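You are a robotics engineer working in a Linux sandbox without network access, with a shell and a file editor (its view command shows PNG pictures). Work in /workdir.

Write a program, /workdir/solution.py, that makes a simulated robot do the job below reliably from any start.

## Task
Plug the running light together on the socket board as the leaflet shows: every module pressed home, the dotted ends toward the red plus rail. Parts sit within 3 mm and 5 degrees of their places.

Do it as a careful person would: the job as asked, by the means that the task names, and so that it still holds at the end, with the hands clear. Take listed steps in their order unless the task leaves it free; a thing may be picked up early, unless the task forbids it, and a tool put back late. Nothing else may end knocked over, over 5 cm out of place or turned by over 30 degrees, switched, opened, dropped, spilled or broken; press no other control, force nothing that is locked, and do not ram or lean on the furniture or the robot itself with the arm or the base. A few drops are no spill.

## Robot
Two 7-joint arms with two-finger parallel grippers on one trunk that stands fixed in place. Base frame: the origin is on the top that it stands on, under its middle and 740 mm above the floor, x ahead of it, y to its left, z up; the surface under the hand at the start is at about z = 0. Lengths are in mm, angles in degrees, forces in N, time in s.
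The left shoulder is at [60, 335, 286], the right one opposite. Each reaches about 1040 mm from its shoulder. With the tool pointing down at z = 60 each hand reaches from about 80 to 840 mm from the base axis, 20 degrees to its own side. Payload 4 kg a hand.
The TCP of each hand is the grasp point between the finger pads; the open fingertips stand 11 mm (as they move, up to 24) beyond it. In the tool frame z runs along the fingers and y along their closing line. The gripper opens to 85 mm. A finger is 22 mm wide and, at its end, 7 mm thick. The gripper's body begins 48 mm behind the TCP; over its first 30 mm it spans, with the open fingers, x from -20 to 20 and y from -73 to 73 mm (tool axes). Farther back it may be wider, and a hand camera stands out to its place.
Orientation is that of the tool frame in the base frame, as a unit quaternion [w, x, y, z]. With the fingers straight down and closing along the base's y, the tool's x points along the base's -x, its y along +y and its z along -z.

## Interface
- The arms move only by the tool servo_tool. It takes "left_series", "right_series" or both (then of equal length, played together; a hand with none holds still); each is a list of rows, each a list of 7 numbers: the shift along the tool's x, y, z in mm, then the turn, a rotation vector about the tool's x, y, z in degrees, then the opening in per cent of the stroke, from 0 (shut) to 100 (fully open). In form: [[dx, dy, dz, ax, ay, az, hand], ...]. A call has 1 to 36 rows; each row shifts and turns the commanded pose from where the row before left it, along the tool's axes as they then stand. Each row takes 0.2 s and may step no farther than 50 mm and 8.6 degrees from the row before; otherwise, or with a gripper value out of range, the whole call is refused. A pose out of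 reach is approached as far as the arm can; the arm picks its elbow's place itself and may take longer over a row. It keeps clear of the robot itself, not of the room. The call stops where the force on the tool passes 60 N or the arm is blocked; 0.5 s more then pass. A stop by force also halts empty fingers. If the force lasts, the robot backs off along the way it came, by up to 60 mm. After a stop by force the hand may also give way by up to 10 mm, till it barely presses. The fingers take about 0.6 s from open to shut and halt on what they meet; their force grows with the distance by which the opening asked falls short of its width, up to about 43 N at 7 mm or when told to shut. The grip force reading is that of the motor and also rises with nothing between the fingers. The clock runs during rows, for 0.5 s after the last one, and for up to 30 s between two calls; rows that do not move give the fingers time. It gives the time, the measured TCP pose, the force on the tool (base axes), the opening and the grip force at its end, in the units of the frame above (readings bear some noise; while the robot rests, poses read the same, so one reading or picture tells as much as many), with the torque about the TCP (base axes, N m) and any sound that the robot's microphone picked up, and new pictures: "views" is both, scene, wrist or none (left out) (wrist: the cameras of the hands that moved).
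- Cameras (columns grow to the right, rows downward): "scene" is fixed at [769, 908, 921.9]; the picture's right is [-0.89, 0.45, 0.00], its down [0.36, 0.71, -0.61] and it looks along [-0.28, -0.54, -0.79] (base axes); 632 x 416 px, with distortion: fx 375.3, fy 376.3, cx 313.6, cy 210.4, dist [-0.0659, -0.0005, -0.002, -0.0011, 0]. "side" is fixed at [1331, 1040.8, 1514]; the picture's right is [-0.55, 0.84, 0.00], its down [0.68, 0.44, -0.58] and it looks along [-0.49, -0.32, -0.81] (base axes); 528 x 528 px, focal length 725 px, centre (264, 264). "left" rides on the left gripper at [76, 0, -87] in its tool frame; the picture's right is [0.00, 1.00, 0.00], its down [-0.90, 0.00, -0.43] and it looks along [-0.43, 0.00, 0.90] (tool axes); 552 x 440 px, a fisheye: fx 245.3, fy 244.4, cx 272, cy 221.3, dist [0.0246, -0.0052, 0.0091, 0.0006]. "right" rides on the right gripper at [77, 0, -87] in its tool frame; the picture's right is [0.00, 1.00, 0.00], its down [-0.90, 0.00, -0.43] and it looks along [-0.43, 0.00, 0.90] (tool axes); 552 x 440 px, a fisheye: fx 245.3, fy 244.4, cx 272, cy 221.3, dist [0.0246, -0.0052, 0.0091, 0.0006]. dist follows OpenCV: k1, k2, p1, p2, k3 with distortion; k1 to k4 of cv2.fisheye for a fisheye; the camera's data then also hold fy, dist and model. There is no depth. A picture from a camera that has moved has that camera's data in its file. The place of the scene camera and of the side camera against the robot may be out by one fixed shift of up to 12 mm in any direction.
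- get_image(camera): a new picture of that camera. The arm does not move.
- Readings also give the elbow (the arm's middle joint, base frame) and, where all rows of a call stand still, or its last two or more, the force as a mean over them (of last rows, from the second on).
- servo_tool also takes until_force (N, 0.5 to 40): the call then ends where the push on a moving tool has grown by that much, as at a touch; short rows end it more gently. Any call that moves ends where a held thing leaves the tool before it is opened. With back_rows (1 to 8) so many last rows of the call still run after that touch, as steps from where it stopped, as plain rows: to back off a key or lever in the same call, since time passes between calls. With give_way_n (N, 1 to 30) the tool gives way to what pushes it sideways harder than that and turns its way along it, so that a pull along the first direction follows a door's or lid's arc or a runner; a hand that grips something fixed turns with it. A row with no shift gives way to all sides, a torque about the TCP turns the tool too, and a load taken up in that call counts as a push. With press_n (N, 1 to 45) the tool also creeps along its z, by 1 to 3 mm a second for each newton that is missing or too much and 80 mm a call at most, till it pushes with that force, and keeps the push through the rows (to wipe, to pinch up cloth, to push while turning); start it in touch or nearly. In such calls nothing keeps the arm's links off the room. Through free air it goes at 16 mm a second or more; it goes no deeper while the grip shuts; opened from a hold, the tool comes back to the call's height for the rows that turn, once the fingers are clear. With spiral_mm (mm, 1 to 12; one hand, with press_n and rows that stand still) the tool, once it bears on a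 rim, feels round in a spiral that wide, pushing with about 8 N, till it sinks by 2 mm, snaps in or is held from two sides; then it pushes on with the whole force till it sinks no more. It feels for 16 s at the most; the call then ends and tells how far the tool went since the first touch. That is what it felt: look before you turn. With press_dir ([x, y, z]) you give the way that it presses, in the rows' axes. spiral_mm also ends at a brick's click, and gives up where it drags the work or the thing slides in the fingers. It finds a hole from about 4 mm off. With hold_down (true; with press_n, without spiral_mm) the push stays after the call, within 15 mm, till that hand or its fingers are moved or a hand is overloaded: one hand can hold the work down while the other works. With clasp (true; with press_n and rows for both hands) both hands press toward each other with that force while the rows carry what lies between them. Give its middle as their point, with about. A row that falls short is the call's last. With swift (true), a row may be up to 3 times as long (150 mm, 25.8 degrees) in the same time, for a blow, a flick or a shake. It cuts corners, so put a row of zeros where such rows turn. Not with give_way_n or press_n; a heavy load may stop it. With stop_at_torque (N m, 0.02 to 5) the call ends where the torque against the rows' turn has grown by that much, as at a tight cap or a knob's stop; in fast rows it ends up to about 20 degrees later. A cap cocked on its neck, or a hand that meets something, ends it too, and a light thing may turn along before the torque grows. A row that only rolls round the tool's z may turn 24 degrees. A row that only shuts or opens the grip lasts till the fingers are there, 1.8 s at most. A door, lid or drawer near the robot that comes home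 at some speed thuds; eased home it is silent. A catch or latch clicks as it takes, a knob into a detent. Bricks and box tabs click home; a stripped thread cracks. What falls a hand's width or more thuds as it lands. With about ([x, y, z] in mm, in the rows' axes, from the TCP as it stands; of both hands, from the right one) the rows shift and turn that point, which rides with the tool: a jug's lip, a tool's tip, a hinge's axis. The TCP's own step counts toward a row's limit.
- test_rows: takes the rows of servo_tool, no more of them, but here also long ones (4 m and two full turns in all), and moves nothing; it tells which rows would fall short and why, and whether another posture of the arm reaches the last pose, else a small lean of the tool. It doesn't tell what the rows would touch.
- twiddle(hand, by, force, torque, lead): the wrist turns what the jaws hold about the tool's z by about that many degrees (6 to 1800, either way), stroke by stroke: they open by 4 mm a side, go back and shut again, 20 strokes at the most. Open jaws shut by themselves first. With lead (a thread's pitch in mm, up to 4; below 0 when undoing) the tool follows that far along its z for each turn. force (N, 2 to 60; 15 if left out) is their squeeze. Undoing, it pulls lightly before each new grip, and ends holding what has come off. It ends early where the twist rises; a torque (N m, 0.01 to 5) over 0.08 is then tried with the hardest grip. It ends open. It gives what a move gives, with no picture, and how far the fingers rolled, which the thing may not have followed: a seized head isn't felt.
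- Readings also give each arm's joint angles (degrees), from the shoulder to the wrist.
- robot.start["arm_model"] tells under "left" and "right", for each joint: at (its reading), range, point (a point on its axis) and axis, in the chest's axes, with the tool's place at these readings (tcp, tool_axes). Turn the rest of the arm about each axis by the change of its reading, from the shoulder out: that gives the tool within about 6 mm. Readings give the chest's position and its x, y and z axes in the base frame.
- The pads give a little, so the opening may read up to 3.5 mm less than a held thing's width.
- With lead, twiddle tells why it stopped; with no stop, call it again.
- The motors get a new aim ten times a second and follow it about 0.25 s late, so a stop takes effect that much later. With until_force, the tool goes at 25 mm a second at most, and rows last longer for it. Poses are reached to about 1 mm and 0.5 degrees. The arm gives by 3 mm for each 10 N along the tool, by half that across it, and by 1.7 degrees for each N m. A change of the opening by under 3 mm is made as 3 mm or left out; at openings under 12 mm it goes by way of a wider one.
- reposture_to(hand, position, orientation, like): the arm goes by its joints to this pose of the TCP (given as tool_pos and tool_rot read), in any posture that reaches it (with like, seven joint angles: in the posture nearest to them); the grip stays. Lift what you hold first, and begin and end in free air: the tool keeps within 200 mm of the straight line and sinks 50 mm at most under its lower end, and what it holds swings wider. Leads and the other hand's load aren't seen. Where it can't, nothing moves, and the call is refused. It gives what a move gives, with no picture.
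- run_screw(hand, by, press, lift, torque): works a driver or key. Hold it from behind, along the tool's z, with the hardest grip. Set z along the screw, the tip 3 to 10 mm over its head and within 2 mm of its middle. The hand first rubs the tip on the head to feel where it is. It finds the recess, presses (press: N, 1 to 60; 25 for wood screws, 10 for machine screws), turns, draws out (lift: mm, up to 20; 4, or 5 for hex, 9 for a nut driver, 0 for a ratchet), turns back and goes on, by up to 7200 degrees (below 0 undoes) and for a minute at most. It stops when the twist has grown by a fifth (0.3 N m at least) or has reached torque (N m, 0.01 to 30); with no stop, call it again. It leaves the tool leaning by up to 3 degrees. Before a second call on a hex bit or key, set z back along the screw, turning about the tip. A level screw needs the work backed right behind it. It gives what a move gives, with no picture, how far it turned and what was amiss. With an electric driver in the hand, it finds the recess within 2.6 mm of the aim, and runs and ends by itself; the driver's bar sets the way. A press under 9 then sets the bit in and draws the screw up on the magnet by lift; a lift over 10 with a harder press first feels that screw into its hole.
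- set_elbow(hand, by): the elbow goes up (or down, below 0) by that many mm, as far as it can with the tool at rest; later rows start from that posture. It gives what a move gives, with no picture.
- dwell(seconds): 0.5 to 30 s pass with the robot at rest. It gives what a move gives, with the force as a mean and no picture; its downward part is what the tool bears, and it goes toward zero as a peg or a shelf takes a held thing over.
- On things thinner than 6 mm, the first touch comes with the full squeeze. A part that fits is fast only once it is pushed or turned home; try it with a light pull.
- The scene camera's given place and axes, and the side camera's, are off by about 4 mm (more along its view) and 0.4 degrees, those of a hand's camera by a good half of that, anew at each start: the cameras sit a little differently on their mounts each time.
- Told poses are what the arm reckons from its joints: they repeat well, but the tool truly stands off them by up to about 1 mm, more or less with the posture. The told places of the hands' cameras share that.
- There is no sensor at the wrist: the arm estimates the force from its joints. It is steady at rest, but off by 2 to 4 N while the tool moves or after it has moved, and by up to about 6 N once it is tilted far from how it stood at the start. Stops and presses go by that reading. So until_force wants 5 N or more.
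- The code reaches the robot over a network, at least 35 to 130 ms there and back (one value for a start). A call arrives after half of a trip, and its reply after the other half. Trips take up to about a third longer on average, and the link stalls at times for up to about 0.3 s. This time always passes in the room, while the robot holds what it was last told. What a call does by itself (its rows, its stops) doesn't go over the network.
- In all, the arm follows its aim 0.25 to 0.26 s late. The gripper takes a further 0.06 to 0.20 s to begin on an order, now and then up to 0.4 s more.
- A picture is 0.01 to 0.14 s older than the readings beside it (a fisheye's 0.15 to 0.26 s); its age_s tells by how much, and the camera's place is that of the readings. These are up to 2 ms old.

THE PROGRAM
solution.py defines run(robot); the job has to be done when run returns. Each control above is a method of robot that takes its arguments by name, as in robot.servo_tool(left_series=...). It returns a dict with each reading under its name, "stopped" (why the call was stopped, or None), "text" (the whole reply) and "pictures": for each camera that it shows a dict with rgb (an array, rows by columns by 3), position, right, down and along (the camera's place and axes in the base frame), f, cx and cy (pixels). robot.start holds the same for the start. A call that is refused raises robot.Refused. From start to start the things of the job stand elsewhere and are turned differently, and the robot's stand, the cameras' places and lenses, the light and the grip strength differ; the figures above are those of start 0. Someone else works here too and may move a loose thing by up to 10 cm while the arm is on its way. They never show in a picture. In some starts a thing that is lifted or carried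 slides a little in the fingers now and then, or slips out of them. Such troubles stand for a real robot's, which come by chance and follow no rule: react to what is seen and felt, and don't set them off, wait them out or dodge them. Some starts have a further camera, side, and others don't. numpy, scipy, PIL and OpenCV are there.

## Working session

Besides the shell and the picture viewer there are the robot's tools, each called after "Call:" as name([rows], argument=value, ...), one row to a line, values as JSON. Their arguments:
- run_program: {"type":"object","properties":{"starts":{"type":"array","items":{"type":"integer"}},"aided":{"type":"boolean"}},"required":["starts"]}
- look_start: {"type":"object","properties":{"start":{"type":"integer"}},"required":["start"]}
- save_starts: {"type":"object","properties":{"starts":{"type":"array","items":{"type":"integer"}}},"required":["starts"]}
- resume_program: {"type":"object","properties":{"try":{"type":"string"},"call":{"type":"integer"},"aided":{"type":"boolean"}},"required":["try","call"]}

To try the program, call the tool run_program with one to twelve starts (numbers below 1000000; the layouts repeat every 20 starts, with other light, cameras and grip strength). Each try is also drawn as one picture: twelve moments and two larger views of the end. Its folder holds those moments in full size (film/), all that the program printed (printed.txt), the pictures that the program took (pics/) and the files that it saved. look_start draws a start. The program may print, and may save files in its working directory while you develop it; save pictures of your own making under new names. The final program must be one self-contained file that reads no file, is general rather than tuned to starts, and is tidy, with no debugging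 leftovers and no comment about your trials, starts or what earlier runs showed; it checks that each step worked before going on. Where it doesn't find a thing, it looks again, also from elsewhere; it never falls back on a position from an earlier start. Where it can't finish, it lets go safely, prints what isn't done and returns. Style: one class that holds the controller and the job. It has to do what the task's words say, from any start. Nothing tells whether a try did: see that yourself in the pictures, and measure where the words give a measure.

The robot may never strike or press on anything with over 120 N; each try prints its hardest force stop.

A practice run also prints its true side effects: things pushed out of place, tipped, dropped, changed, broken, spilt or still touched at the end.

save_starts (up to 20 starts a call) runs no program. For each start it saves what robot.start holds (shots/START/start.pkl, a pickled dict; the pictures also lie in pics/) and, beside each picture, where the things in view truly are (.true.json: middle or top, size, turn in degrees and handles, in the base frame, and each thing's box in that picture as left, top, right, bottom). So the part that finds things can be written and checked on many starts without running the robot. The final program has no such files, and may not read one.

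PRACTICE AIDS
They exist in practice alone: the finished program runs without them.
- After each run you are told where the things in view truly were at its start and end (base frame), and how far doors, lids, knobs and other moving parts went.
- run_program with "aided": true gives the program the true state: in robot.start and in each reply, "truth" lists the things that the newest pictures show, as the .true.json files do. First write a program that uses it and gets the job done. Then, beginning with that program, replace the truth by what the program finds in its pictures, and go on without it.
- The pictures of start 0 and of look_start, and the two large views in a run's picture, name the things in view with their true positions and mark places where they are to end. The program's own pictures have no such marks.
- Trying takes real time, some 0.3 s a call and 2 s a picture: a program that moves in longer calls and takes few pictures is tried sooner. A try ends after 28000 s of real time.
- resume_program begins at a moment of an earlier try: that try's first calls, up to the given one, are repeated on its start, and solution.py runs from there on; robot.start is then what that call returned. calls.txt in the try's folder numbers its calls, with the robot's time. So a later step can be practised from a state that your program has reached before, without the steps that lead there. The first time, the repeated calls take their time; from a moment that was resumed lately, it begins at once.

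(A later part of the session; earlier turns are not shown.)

View /workdir/v/a.png

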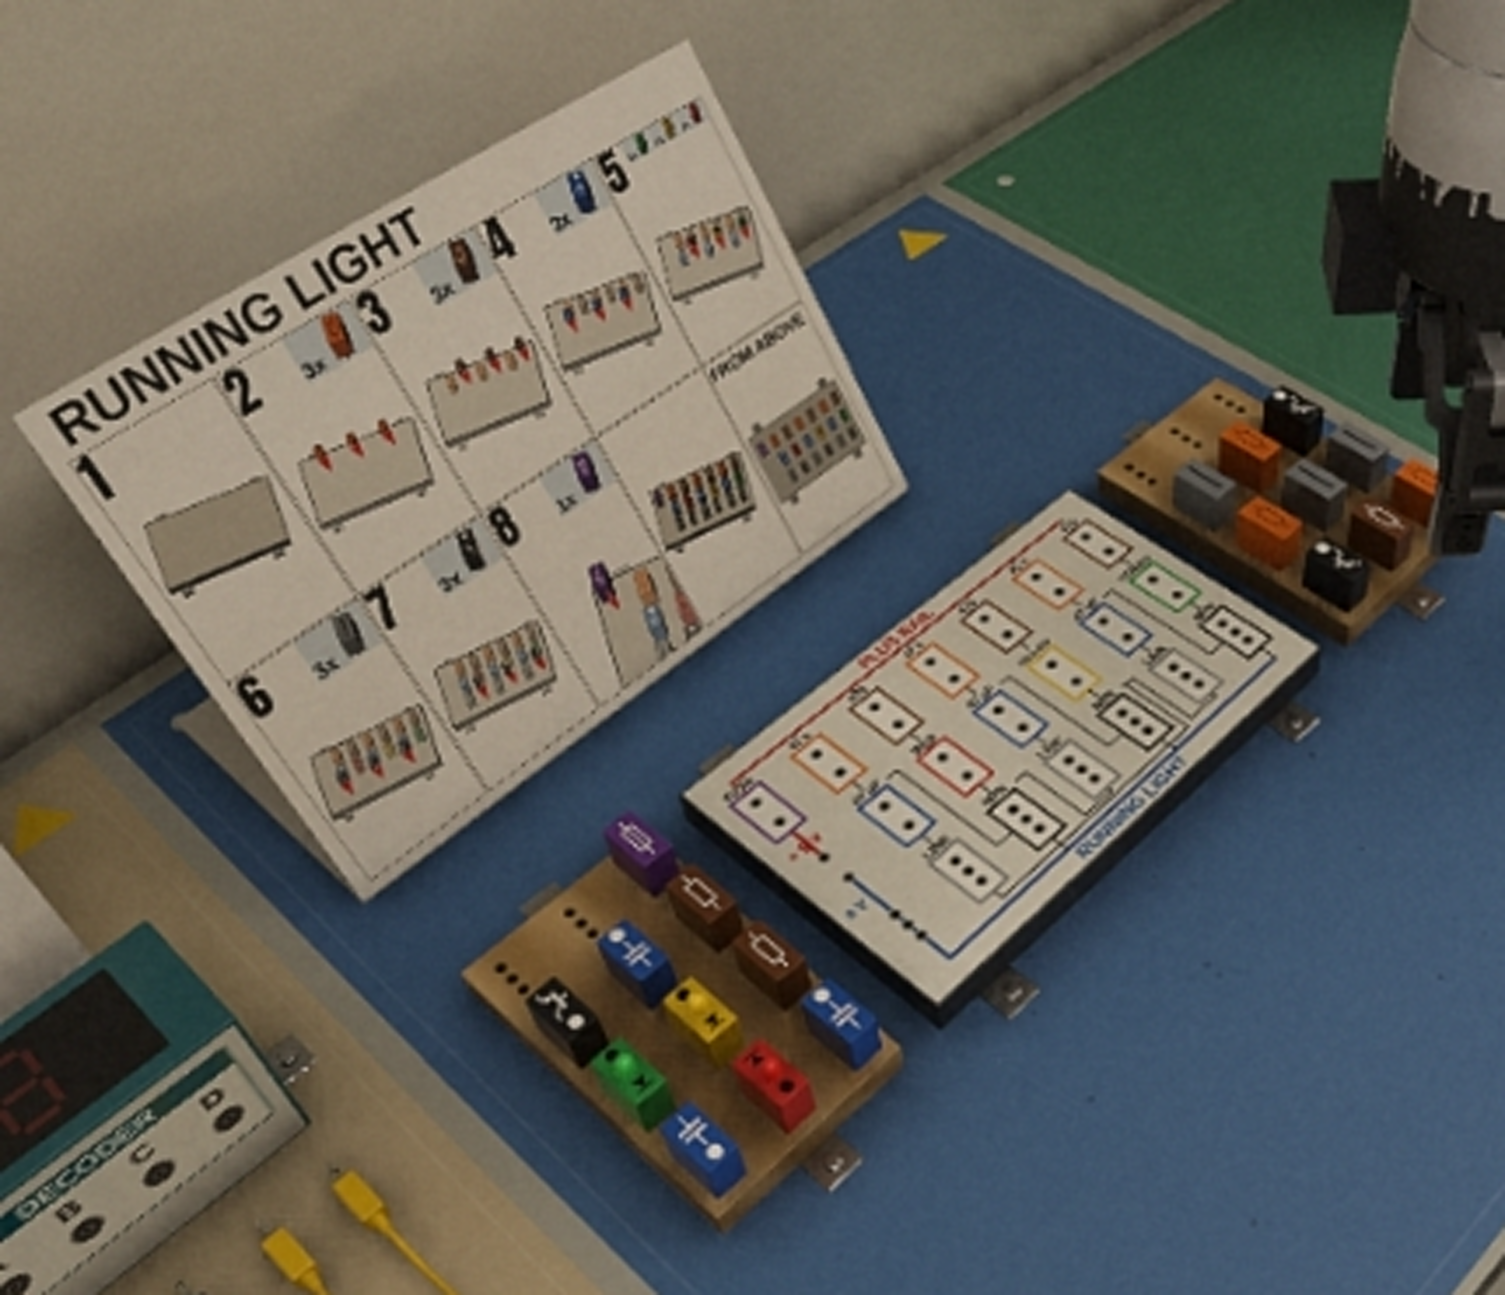

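```bash
cd /workdir; mkdir -p dev; cat > dev/base.py <<'EOF'
import numpy as np, pickle
from scipy.spatial.transform import Rotation as Rot

def quat_R(q): return Rot.from_quat([q[1],q[2],q[3],q[0]]).as_matrix()
def down(yaw, tilt=0.0):
    R = Rot.from_euler('z', yaw, degrees=True).as_matrix() @ np.diag([-1.,1.,-1.])
    return R @ Rot.from_euler('y', tilt, degrees=True).as_matrix()
class B:
    def __init__(s, robot):
        s.r=robot; s.last=robot.start; s.grip=100.; s.log=[]
    def pose(s): return np.array(s.last['left_tool_pos']), quat_R(s.last['left_tool_rot'])
    def rows(s,p,R,step=40,turn=8,grip=None,n=None):
        p0,R0=s.pose(); p=np.array(p,float)
        rv=Rot.from_matrix(R0.T@R).as_rotvec(degrees=True)
        n=n or max(1,int(np.ceil(max(np.linalg.norm(p-p0)/step,np.linalg.norm(rv)/turn))))
        if grip is not None: s.grip=grip
        out=[];Rc=R0
        for i in range(n):
            out.append([*map(float,Rc.T@(p-p0)/n),*map(float,rv/n),float(s.grip)])
            Rc=Rc@Rot.from_rotvec(rv/n,degrees=True).as_matrix()
        return out
    def servo(s,rows,**k):
        s.last=s.r.servo_tool(left_series=rows,**k); return s.last
    def move(s,p,R,step=40,turn=8,grip=None,**k):
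        s.servo(s.rows(p,R,step,turn,grip),**k)
        p1,R1=s.pose()
        print('move',np.round(p,1),'err',np.round(p1-p,2),np.round(Rot.from_matrix(R1@R.T).as_rotvec(degrees=True),2),'F',s.last['left_contact_force'],'open',s.last['left_opening'],s.last['left_grasp_force'],'t',s.last['time'],s.last['stopped'],s.last['left_joint angles'])
        return s.last
    def snap(s,name):
        r=s.r.get_image(camera='left')
        s.log.append((name,r,s.last))
        pickle.dump(s.log,open('log.pkl','wb'))
        return r
EOF
cat dev/base.py > solution.py; cat >> solution.py <<'EOF'
def run(robot):
    b=B(robot)
    R=down(-45)
    u=np.array([.7071,.7071,0]); v=np.array([.7071,-.7071,0])
    c=np.array([545,415,0.])
    b.move(c+[0,0,250],R); r=b.snap('high')
    print(r['text']); print({k:v for k,v in r.items() if k not in('pictures','text')})
    for k,(du,dv,z) in enumerate([(0,-20,140),(-70,-20,100),(70,-20,100),(-240,-20,110),(240,-20,110)]):
        b.move(c+du*u+dv*v+[0,0,z],R); b.snap(f'v{k}')
    b.move(c+[0,0,200],R)
    for k,du in enumerate([-110,0,110]):
        b.move(c+du*u+30*v+[0,0,170],down(-45,-25)); b.snap(f'leaf{k}')
    b.move(c+[0,0,250],R)
    print(b.last['text'])
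EOF
```

```text
(no output)
```

Call:
run_program(starts=[0])

```text
start 0: the program ran to its end; ended at 21 s after 20 calls; force stops 0; side effects: none; picture: runs/002_start0/film.png
truly, at the start (base frame, mm): fuse module middle [759.0, 502.0, 28.0], turned -135.0 degrees; orange resistor module middle [406.0, 221.0, 28.0], turned -135.0 degrees; brown resistor module middle [687.0, 575.0, 28.0], turned -135.0 degrees; capacitor module middle [755.0, 570.0, 28.0], turned -135.0 degrees; red lamp module middle [683.0, 642.0, 33.0], turned 45.0 degrees; link module middle [338.0, 225.0, 28.0], turned -135.0 degrees; transistor module middle [374.0, 189.0, 28.0], turned -135.0 degrees; orange resistor module middle [401.0, 289.0, 28.0], turned -135.0 degrees; brown resistor module middle [333.0, 293.0, 28.0], turned -135.0 degrees; capacitor module middle [715.0, 674.0, 28.0], turned 45.0 degrees; yellow lamp module middle [719.0, 606.0, 33.0], turned -135.0 degrees; link module middle [437.0, 253.0, 28.0], turned -135.0 degrees; transistor module middle [365.0, 325.0, 28.0], turned -135.0 degrees; orange resistor module middle [302.0, 261.0, 28.0], turned -135.0 degrees; brown resistor module middle [723.0, 538.0, 28.0], turned -135.0 degrees; capacitor module middle [651.0, 611.0, 28.0], turned -135.0 degrees
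truly, at the end (base frame, mm): fuse module middle [759.0, 502.0, 28.0], turned -135.0 degrees; orange resistor module middle [406.0, 221.0, 28.0], turned -135.0 degrees; brown resistor module middle [687.0, 575.0, 28.0], turned -135.0 degrees; capacitor module middle [755.0, 570.0, 28.0], turned -135.0 degrees; red lamp module middle [683.0, 642.0, 33.0], turned 45.0 degrees; link module middle [338.0, 225.0, 28.0], turned -135.0 degrees; transistor module middle [374.0, 189.0, 28.0], turned -135.0 degrees; orange resistor module middle [401.0, 289.0, 28.0], turned -135.0 degrees; brown resistor module middle [333.0, 293.0, 28.0], turned -135.0 degrees; capacitor module middle [715.0, 674.0, 28.0], turned 45.0 degrees; yellow lamp module middle [719.0, 606.0, 33.0], turned -135.0 degrees; link module middle [437.0, 253.0, 28.0], turned -135.0 degrees; transistor module middle [365.0, 325.0, 28.0], turned -135.0 degrees; orange resistor module middle [302.0, 261.0, 28.0], turned -135.0 degrees; brown resistor module middle [723.0, 538.0, 28.0], turned -135.0 degrees; capacitor module middle [651.0, 611.0, 28.0], turned -135.0 degrees
0.3] [ 0.06 -0.15 -0.13] F [-0.6, 0.3, 0.6] open 85.2 0.1 t 2.0 None [0.7, 27.5, 17.0, 81.7, -8.2, 71.7, -117.9]
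taken
{'stopped': None, 'taken': ''}
move [530.9 429.1 140. ] err [-0.56  0.16 -0.1 ] [-0.15 -0.06  0.08] F [-0.9, -0.5, 1.8] open 85.2 0.0 t 3.3 None [-1.6, 33.4, 16.2, 94.4, -11.1, 53.8, -113.2]
move [481.4 379.6 100. ] err [ 0.04 -0.34  0.5 ] [-0.04 -0.11 -0.03] F [-0.1, -0.7, 0.5] open 85.2 0.0 t 4.7 None [4.1, 31.3, 15.6, 108.3, -12.1, 41.9, -116.7]
move [580.4 478.6 100. ] err [-0.25  0.86 -0.8 ] [-0.12  0.3  -0.03] F [-2.1, -1.4, 0.6] open 85.2 0.0 t 6.2 None [-7.9, 43.5, 14.5, 83.0, -12.1, 55.3, -109.5]
move [361.2 259.4 110. ] err [ 0.35 -0.64 -0.9 ] [ 0.17 -0.19  0.23] F [-0.7, -0.9, 0.8] open 85.2 0.1 t 8.8 None [25.3, 19.4, 15.1, 128.4, -8.7, 33.1, -138.9]
move [700.6 598.8 110. ] err [ 0.74 -1.15 -0.6 ] [0.04 0.11 0.08] F [-0.5, 0.1, 1.3] open 85.2 0.1 t 12.2 None [-19.1, 65.8, 15.4, 31.8, -14.0, 83.5, -107.9]
move [545. 415. 200.] err [-0.7  0.5 -0.6] [-0.04 -0.11 -0.39] F [-0.2, -0.8, 0.8] open 85.2 0.1 t 14.7 None [0.8, 30.4, 17.3, 87.1, -9.7, 64.0, -116.1]
move [488.4 316.  170. ] err [0.87 0.79 0.7 ] [ 0.34 -0.02  0.02] F [-0.9, -0.8, 1.3] open 85.2 0.1 t 16.1 None [-14.6, 18.6, -1.8, 119.3, -37.9, 34.1, -91.7]
move [566.2 393.8 170. ] err [-0.21  0.01 -1.1 ] [-0.28  0.23 -0.12] F [-1.2, -0.4, 1.8] open 85.2 0.1 t 17.6 None [-19.7, 29.0, 1.9, 101.6, -35.0, 44.8, -89.5]
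move [644.  471.6 170. ] err [-1.19  0.33 -0.3 ] [-0.2   0.2   0.01] F [-0.5, -1.7, 0.2] open 85.2 0.1 t 19.0 None [-23.0, 40.2, 4.8, 79.7, -32.7, 56.6, -91.1]
move [545. 415. 250.] err [ 0.3 -0.8  0.5] [ 0.19 -0.45  0.23] F [-1.3, 0.4, 0.8] open 85.2 0.2 t 20.7 None [1.1, 27.4, 17.4, 81.8, -8.3, 71.5, -118.2]
time: 20.7
left_tool_pos: [545.3, 414.2, 250.5]
left_tool_rot: [0.003, 0.381, 0.925, 0.003]
left_contact_force: [-1.3, 0.4, 0.8]
left_moment: [0.06, -0.23, -0.05]
left_opening: 85.2
left_grasp_force: 0.2
left_joint angles: [1.1, 27.4, 17.4, 81.8, -8.3, 71.5, -118.2]
left_elbow: [255.9, 332.2, 657.9]
right_tool_pos: [364.7, -258.3, 244.1]
right_tool_rot: [0.001, -0.001, 1.0, -0.001]
right_contact_force: [-0.2, 0.0, -0.2]
right_moment: [0.0, -0.03, 0.0]
right_opening: 85.2
right_grasp_force: 0.2
right_joint angles: [-105.2, -39.7, -76.3, 112.3, -38.9, 81.1, -140.2]
right_elbow: [122.1, -63.1, 604.9]
left joints allow a turn about the tool's z of: [350.0, -100.0]
chest position: [0.1, 0.1, 285.7]
chest axes: [[1.0, 0.0, 0.0], [0.0, 1.0, 0.0], [0.0, 0.0, 1.0]]
```

```bash
cd /workdir; ls -R runs/002_start0 | head -60; cat runs/002_start0/calls.txt | head; head -5 runs/002_start0/printed.txt; python3 -c "
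import cv2,glob
fs=sorted(glob.glob('runs/002_start0/pics/*left.png'))
print(fs)
ims=[cv2.imread(f) for f in fs]
import numpy as np
g=ims[-9:]
cv2.imwrite('v/a.png',np.vstack([np.hstack(g[j:j+3]) for j in (0,3,6)]))
"
```

```text
runs/002_start0:
calls.txt
film
film.png
log.pkl
pics
printed.txt
solution.py

runs/002_start0/film:
00_0s.png
01_0s.png
02_6s.png
03_6s.png
04_6s.png
05_12s.png
06_12s.png
07_18s.png
08_18s.png
09_18s.png
10_21s.png
11_21s.png

runs/002_start0/pics:
000_left.json
000_left.png
000_right.json
000_right.png
000_scene.json
000_scene.png
000_side.json
000_side.png
002_left.json
002_left.png
004_left.json
004_left.png
006_left.json
006_left.png
009_left.json
009_left.png
011_left.json
011_left.png
014_left.json
014_left.png
017_left.json
017_left.png
020_left.json
020_left.png
022_left.json
022_left.png
1 2.0 s servo_tool
2 2.1 s get_image
3 3.3 s servo_tool
4 3.4 s get_image
5 4.7 s servo_tool
6 4.8 s get_image
7 6.2 s servo_tool
8 6.4 s get_image
9 8.8 s servo_tool
10 8.9 s get_image
move [545. 415. 250.] err [ 0.  -0.5  0.3] [ 0.06 -0.15 -0.13] F [-0.6, 0.3, 0.6] open 85.2 0.1 t 2.0 None [0.7, 27.5, 17.0, 81.7, -8.2, 71.7, -117.9]
taken
{'stopped': None, 'taken': ''}
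move [530.9 429.1 140. ] err [-0.56  0.16 -0.1 ] [-0.15 -0.06  0.08] F [-0.9, -0.5, 1.8] open 85.2 0.0 t 3.3 None [-1.6, 33.4, 16.2, 94.4, -11.1, 53.8, -113.2]
move [481.4 379.6 100. ] err [ 0.04 -0.34  0.5 ] [-0.04 -0.11 -0.03] F [-0.1, -0.7, 0.5] open 85.2 0.0 t 4.7 None [4.1, 31.3, 15.6, 108.3, -12.1, 41.9, -116.7]
['runs/002_start0/pics/000_left.png', 'runs/002_start0/pics/002_left.png', 'runs/002_start0/pics/004_left.png', 'runs/002_start0/pics/006_left.png', 'runs/002_start0/pics/009_left.png', 'runs/002_start0/pics/011_left.png', 'runs/002_start0/pics/014_left.png', 'runs/002_start0/pics/017_left.png', 'runs/002_start0/pics/020_left.png', 'runs/002_start0/pics/022_left.png']
```

View /workdir/v/a.png

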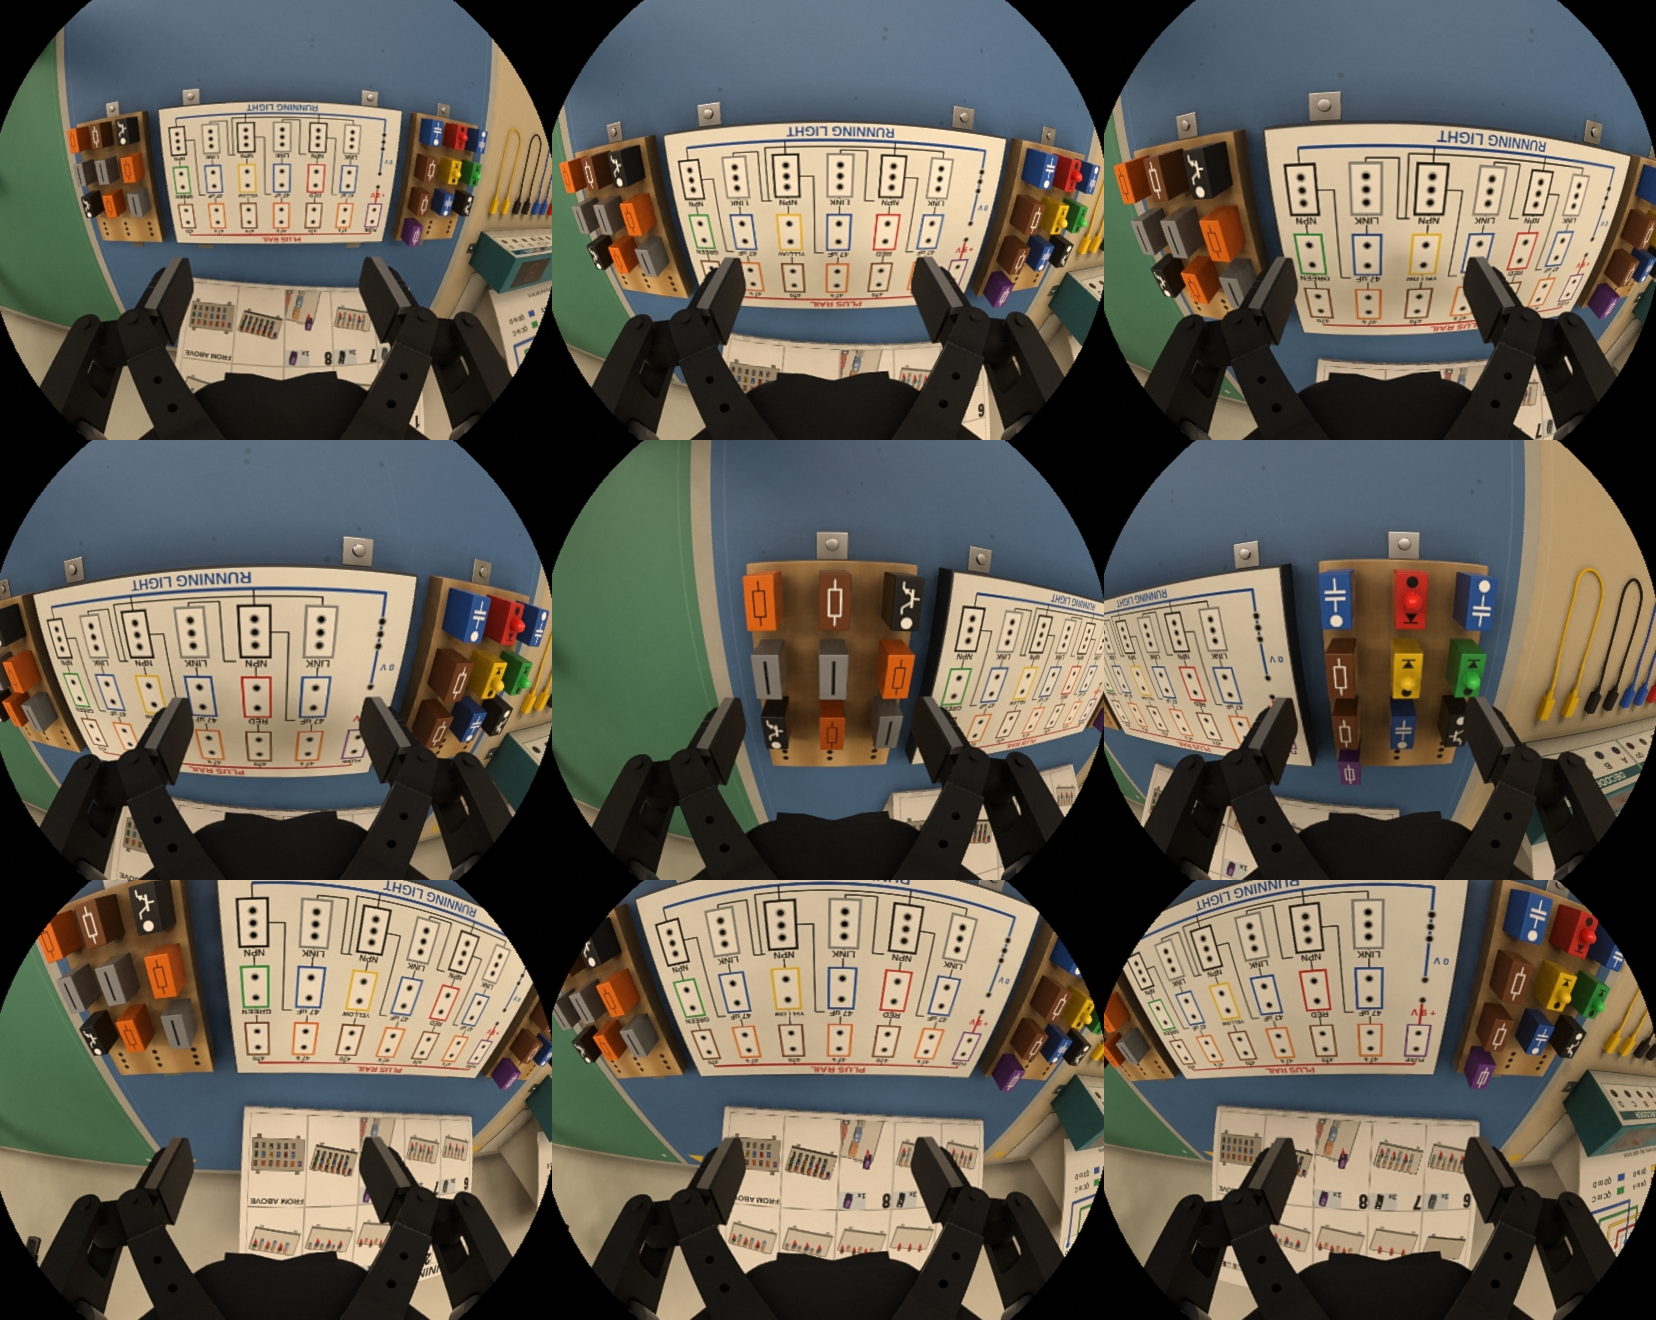

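```bash
cd /workdir; cat > dev/geo.py <<'EOF'
import numpy as np, cv2, pickle, json, glob
from scipy.spatial.transform import Rotation as Rot
def quat_R(q): return Rot.from_quat([q[1],q[2],q[3],q[0]]).as_matrix()
def project(c,P):
    A=np.array([c['right'],c['down'],c['along']]); q=(P-np.array(c['position']))@A.T
    r=np.hypot(q[...,0],q[...,1])+1e-12; d=c.get('dist')
    if c.get('model')=='fisheye':
        t=np.arctan2(r,q[...,2]); t2=t*t; s=t*(1+t2*(d[0]+t2*(d[1]+t2*(d[2]+t2*d[3]))))/r
        x,y=q[...,0]*s,q[...,1]*s
    else:
        x,y=q[...,0]/q[...,2],q[...,1]/q[...,2]
        if d is not None:
            r2=x*x+y*y;k=1+r2*(d[0]+r2*(d[1]+r2*d[4]))
            x,y=x*k+2*d[2]*x*y+d[3]*(r2+2*x*x),y*k+d[2]*(r2+2*y*y)+2*d[3]*x*y
    return np.stack([c['f']*x+c['cx'],c.get('fy',c['f'])*y+c['cy']],-1)
def rays(c,px):
    x=(px[...,0]-c['cx'])/c['f'];y=(px[...,1]-c['cy'])/c['fy'];rd=np.hypot(x,y)+1e-12;t=rd.copy();d=c['dist']
    for _ in range(12):
        t2=t*t;t=rd/(1+t2*(d[0]+t2*(d[1]+t2*(d[2]+t2*d[3]))))
    q=np.stack([np.sin(t)*x/rd,np.sin(t)*y/rd,np.cos(t)],-1)
    return q@np.array([c['right'],c['down'],c['along']])
def ortho(c,o,ex,ey,w,h,res):
    X,Y=np.meshgrid(np.arange(-w/2,w/2,res),np.arange(-h/2,h/2,res))
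    P=np.array(o)+X[...,None]*np.array(ex)+Y[...,None]*np.array(ey)
    m=project(c,P).astype(np.float32)
    return cv2.remap(c['rgb'],m[...,0],m[...,1],cv2.INTER_CUBIC)
def save(n,im): cv2.imwrite(f'/workdir/v/{n}.png',im[...,::-1] if im.ndim==3 else im)
EOF
cat > dev/t1.py <<'EOF'
from geo import *
L=pickle.load(open('../runs/002_start0/log.pkl','rb'))
C={n:r['pictures']['left'] for n,r,l in L}
for n,r,l in L:
    c=C[n];R=quat_R(l['left_tool_rot']);p=np.array(l['left_tool_pos'])
    print(n,np.round(R.T@(c['position']-p),2),np.round(R.T@c['right'],4),np.round(R.T@c['along'],4),c['age_s'])
u=np.array([.7071,.7071,0]); v=np.array([.7071,-.7071,0])
# find board z by photo consistency
for z in range(10,40,2):
    a=ortho(C['v1'],[545,415,z],-u,-v,200,100,.5).astype(float);b=ortho(C['v2'],[545,415,z],-u,-v,200,100,.5).astype(float)
    print(z,np.median(np.abs(a-b)),np.abs(a-b)[120:].mean())
EOF
cd dev; python3 t1.py
```

```text
high [ 76.06  -0.87 -87.78] [ 0.0016  1.     -0.0037] [-0.4335  0.004   0.9012] 0.198
v0 [ 76.   -0.7 -88. ] [-0.0011  1.     -0.0022] [-0.4298  0.0014  0.9029] 0.182
v1 [ 76.13  -0.47 -88.04] [-1.0e-04  1.0e+00 -1.8e-03] [-0.4307  0.0017  0.9025] 0.21
v2 [ 75.64  -0.57 -88.03] [ 2.0e-04  1.0e+00 -3.8e-03] [-0.4316  0.0035  0.9021] 0.204
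v3 [ 7.599e+01 -8.000e-02 -8.813e+01] [-0.0024  1.     -0.0013] [-4.307e-01  3.000e-04  9.026e-01] 0.193
v4 [ 76.04  -0.6  -87.56] [-0.0015  1.     -0.002 ] [-0.431   0.001   0.9024] 0.179
leaf0 [ 75.82  -0.95 -87.98] [-2.2e-03  1.0e+00 -6.0e-04] [-4.337e-01 -3.000e-04  9.011e-01] 0.205
leaf1 [ 75.71  -1.37 -87.88] [-0.0011  1.     -0.002 ] [-0.4315  0.0013  0.9021] 0.183
leaf2 [ 75.72  -0.93 -88.26] [-0.0019  1.0001 -0.0033] [-0.432   0.0023  0.9018] 0.21
10 29.0 50.724614583333334
12 26.0 42.94742708333333
14 24.0 37.64972916666667
16 26.0 41.577697916666665
18 28.0 44.15805208333333
20 28.0 43.53984375
22 29.0 43.34109375
24 28.0 41.2544375
26 25.0 34.50123958333333
28 20.0 19.101572916666665
30 26.0 32.218552083333336
32 31.0 39.86165625
34 32.0 40.91721875
36 33.0 41.91954166666667
38 32.0 39.6321875
```

```bash
cd /workdir/dev; cat > t1.py <<'EOF'
from geo import *
L=pickle.load(open('../runs/002_start0/log.pkl','rb'))
C={n:r['pictures']['left'] for n,r,l in L}
u=np.array([.7071,.7071,0]); v=np.array([.7071,-.7071,0])
a=ortho(C['leaf1'],[545,415,28],-u,-v,380,230,.25)
b=ortho(C['v3'],[545,415,50]-240*u,-u,-v,190,230,.25)
c=ortho(C['v4'],[545,415,50]+240*u,-u,-v,190,230,.25)
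save('a',np.vstack([a,np.hstack([c,b])]))
EOF
python3 t1.py
```

```text
(no output)
```

View /workdir/v/a.png

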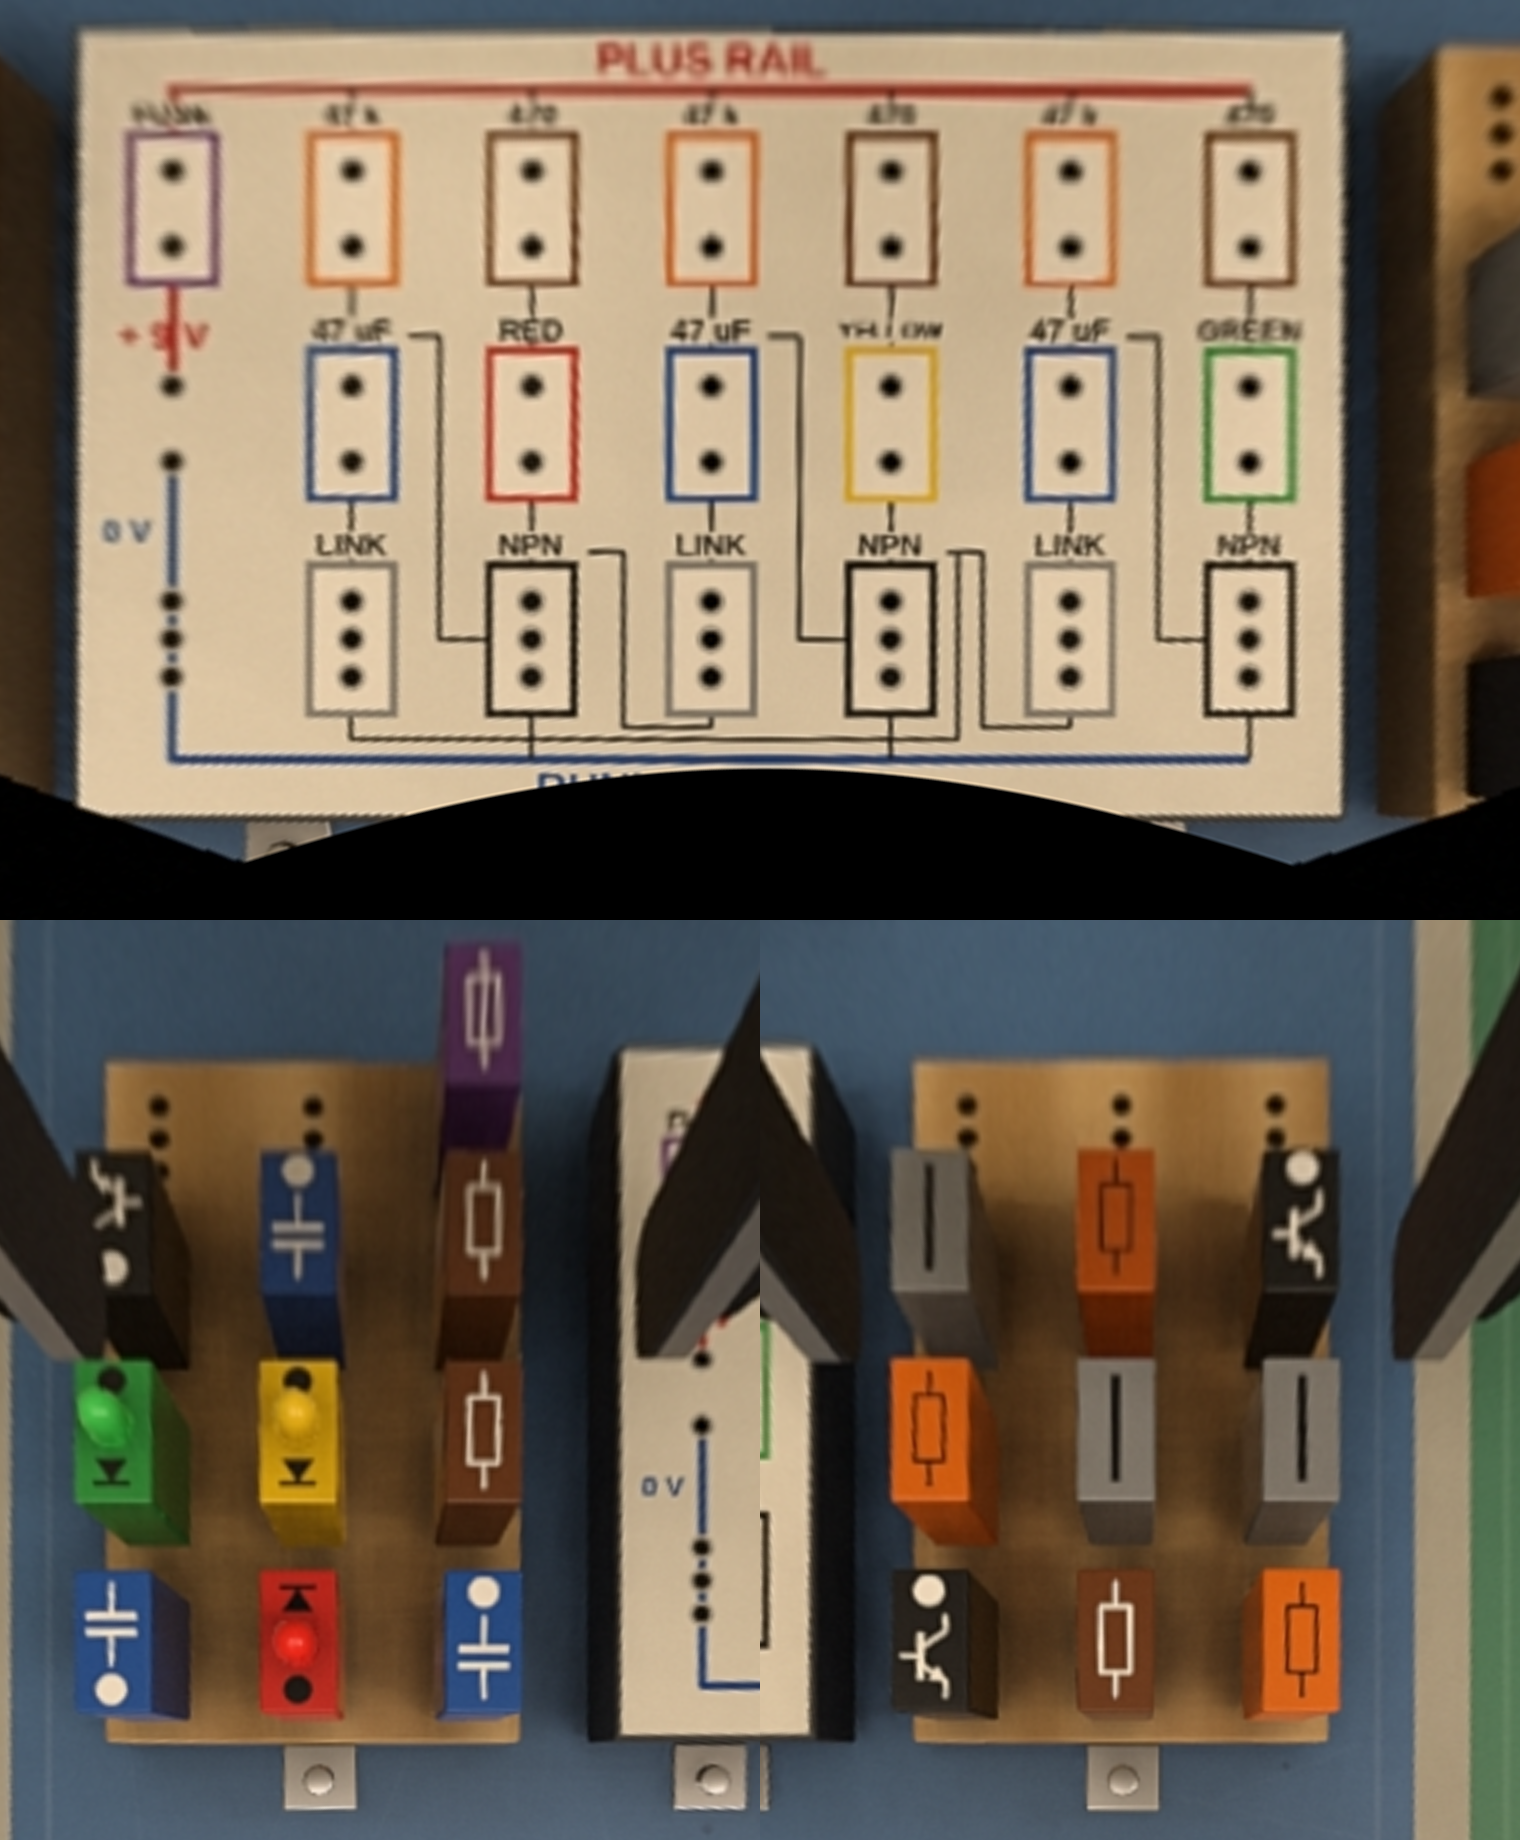

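```bash
cd /workdir; cat dev/base.py > solution.py; cat >> solution.py <<'EOF'
def run(robot):
    b=B(robot)
    R=down(-45)
    u=np.array([.7071,.7071,0]); v=np.array([.7071,-.7071,0])
    c=np.array([545,415,0.])
    b.move(c+[0,0,200],R,grip=0)
    for i in range(4):
        r=robot.dwell(seconds=0.5); print(r['time'],r['left_tool_pos'],r['left_tool_rot'],r['left_contact_force'],r['left_joint angles']); b.last=r
    b.snap('closed')
    for k,du in enumerate([-90,0,90]):
        b.move(c+du*u+70*v+[0,0,190],down(-45,-55),grip=100)
        for i in range(3):
            r=robot.dwell(seconds=0.5); print(r['time'],r['left_tool_pos'],r['left_tool_rot'],r['left_contact_force']); b.last=r
        b.snap(f'leaf{k}')
    b.move(c+[0,0,200],R)
    for i in range(3):
        b.servo([[0,0,0,0,0,0,100]]); r=b.last; print('zero row',r['time'],r['left_tool_pos'],r['left_tool_rot'],r['left_contact_force'])
    for i in range(6):
        b.servo([[0.3,0,0,0,0,0,100]]); r=b.last; print('small row',r['time'],r['left_tool_pos'],r['left_tool_rot'],r['left_contact_force'])
    for i in range(3):
        b.servo([[0,0,0,0,0,0,100]]); r=b.last; print('zero row',r['time'],r['left_tool_pos'],r['left_tool_rot'],r['left_contact_force'])
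    for k,(yaw,tilt,du,dv,z) in enumerate([(-45,0,0,0,130),(-45,0,-80,20,110),(-45,0,80,20,110),(0,0,0,0,130),(45,0,40,0,130),(-90,0,0,0,130),(-135,0,-40,0,130),(-180,0,0,-30,130),(-225,0,0,-60,130),(-135,20,0,0,130),(-45,-20,0,20,130),(-45,20,0,0,130)]):
        b.move(c+du*u+dv*v+[0,0,z],down(yaw,tilt),grip=40)
        for i in range(2):
            r=robot.dwell(seconds=0.5); print(r['time'],r['left_tool_pos'],r['left_tool_rot'],r['left_contact_force']); b.last=r
        b.snap(f'cal{k}')
EOF
```

```text
(no output)
```

Call:
run_program(starts=[0])

```text
start 0: the program ran to its end; ended at 88 s after 82 calls; force stops 0; side effects: none; picture: runs/003_start0/film.png
truly, at the start (base frame, mm): fuse module middle [759.0, 502.0, 28.0], turned -135.0 degrees; orange resistor module middle [406.0, 221.0, 28.0], turned -135.0 degrees; brown resistor module middle [687.0, 575.0, 28.0], turned -135.0 degrees; capacitor module middle [755.0, 570.0, 28.0], turned -135.0 degrees; red lamp module middle [683.0, 642.0, 33.0], turned 45.0 degrees; link module middle [338.0, 225.0, 28.0], turned -135.0 degrees; transistor module middle [374.0, 189.0, 28.0], turned -135.0 degrees; orange resistor module middle [401.0, 289.0, 28.0], turned -135.0 degrees; brown resistor module middle [333.0, 293.0, 28.0], turned -135.0 degrees; capacitor module middle [715.0, 674.0, 28.0], turned 45.0 degrees; yellow lamp module middle [719.0, 606.0, 33.0], turned -135.0 degrees; link module middle [437.0, 253.0, 28.0], turned -135.0 degrees; transistor module middle [365.0, 325.0, 28.0], turned -135.0 degrees; orange resistor module middle [302.0, 261.0, 28.0], turned -135.0 degrees; brown resistor module middle [723.0, 538.0, 28.0], turned -135.0 degrees; capacitor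 module middle [651.0, 611.0, 28.0], turned -135.0 degrees
truly, at the end (base frame, mm): fuse module middle [759.0, 502.0, 28.0], turned -135.0 degrees; orange resistor module middle [406.0, 221.0, 28.0], turned -135.0 degrees; brown resistor module middle [687.0, 575.0, 28.0], turned -135.0 degrees; capacitor module middle [755.0, 570.0, 28.0], turned -135.0 degrees; red lamp module middle [683.0, 642.0, 33.0], turned 45.0 degrees; link module middle [338.0, 225.0, 28.0], turned -135.0 degrees; transistor module middle [374.0, 189.0, 28.0], turned -135.0 degrees; orange resistor module middle [401.0, 289.0, 28.0], turned -135.0 degrees; brown resistor module middle [333.0, 293.0, 28.0], turned -135.0 degrees; capacitor module middle [715.0, 674.0, 28.0], turned 45.0 degrees; yellow lamp module middle [719.0, 606.0, 33.0], turned -135.0 degrees; link module middle [437.0, 253.0, 28.0], turned -135.0 degrees; transistor module middle [365.0, 325.0, 28.0], turned -135.0 degrees; orange resistor module middle [302.0, 261.0, 28.0], turned -135.0 degrees; brown resistor module middle [723.0, 538.0, 28.0], turned -135.0 degrees; capacitor module middle [651.0, 611.0, 28.0], turned -135.0 degrees
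1.1, 1.1]
49.5 [545.8, 415.2, 130.9] [-0.002, 0.0, 1.0, -0.003] [0.3, -1.0, 1.0]
move [573.3 443.3 130. ] err [0.42 0.02 0.9 ] [ 0.15 -0.06  0.39] F [-0.7, 0.2, 1.0] open 34.1 0.0 t 51.5 None [21.1, 52.5, 64.9, 86.2, -48.7, 72.7, -175.5]
52.6 [573.4, 443.7, 130.7] [0.0, -0.385, 0.923, 0.001] [-0.5, -0.1, 1.3]
53.7 [573.4, 443.7, 130.6] [0.0, -0.385, 0.923, 0.001] [-0.6, -0.2, 1.3]
move [545. 415. 130.] err [-0.7 -0.5  0.4] [-0.16 -0.32 -0.32] F [0.6, 0.1, 1.1] open 34.1 0.1 t 57.9 None [9.9, 37.3, 31.9, 93.4, -23.1, 55.7, -59.8]
59.0 [544.4, 414.3, 130.4] [0.003, 0.708, 0.706, 0.001] [1.0, 0.0, 1.4]
60.1 [544.4, 414.3, 130.4] [0.003, 0.708, 0.706, 0.001] [0.9, 0.1, 1.3]
move [516.7 386.7 130. ] err [ 0.28  0.38 -0.6 ] [ 0.32  0.13 -0.23] F [-1.2, -1.1, 1.5] open 34.1 0.1 t 62.1 None [7.4, 32.7, 21.6, 99.3, -14.5, 50.8, -24.5]
63.2 [517.1, 386.9, 129.3] [-0.002, 0.924, 0.382, 0.0] [-1.2, -1.1, 1.5]
64.3 [517.1, 386.9, 129.4] [-0.002, 0.924, 0.382, 0.0] [-1.2, -1.0, 1.5]
move [523.8 436.2 130. ] err [-0.59  0.39 -0.3 ] [ 0.11 -0.11 -0.34] F [-1.4, -1.3, 0.4] open 34.1 0.1 t 66.3 None [-7.1, 33.3, 9.1, 96.1, -6.3, 51.0, 18.9]
67.4 [523.5, 436.1, 130.2] [-0.001, 1.0, -0.001, 0.002] [-1.4, -1.4, 0.6]
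68.5 [523.4, 436.1, 130.1] [-0.001, 1.0, -0.001, 0.002] [-1.4, -1.5, 0.6]
move [502.6 457.4 130. ] err [-0.17  0.07  0.6 ] [-0.42  0.18 -0.03] F [-0.8, -2.0, 1.5] open 34.1 0.0 t 70.6 None [-18.7, 32.0, -3.5, 98.2, 2.0, 50.1, 59.6]
71.7 [502.4, 457.3, 130.3] [0.004, 0.924, -0.382, -0.002] [-0.9, -1.8, 1.5]
72.8 [502.4, 457.3, 130.4] [0.004, 0.924, -0.382, -0.002] [-0.9, -1.9, 1.6]
move [545. 415. 130.] err [0.4 0.2 0.5] [-0.04  0.14  0.28] F [-1.4, -0.3, 0.8] open 34.1 0.0 t 76.0 None [22.4, 31.3, 34.0, 110.3, -8.9, 27.6, -32.7]
77.1 [545.2, 415.4, 130.3] [-0.068, 0.91, 0.377, 0.16] [-1.5, 0.1, 0.9]
78.2 [545.3, 415.4, 130.3] [-0.068, 0.909, 0.378, 0.16] [-1.4, 0.0, 0.9]
move [559.1 400.9 130. ] err [-0.04  0.34 -0.6 ] [0.14 0.02 0.27] F [-0.8, -0.2, 0.5] open 34.1 0.0 t 81.6 None [4.8, 35.5, 35.7, 103.5, -52.2, 51.8, -75.3]
82.7 [559.1, 401.0, 129.1] [0.16, 0.377, 0.91, -0.065] [-0.8, -0.5, 0.5]
83.8 [559.1, 401.0, 129.2] [0.16, 0.377, 0.91, -0.065] [-0.9, -0.3, 0.5]
move [545. 415. 130.] err [ 0.  -0.2  0.4] [-0.08 -0.41  0.1 ] F [1.0, -0.5, 1.0] open 34.1 0.0 t 85.6 None [25.1, 51.9, 51.8, 79.5, -21.9, 74.2, -110.6]
86.7 [545.1, 415.0, 130.1] [-0.157, 0.376, 0.911, 0.066] [1.2, -0.3, 0.9]
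87.8 [545.1, 415.0, 130.2] [-0.157, 0.376, 0.911, 0.066] [1.0, -0.4, 1.0]
```

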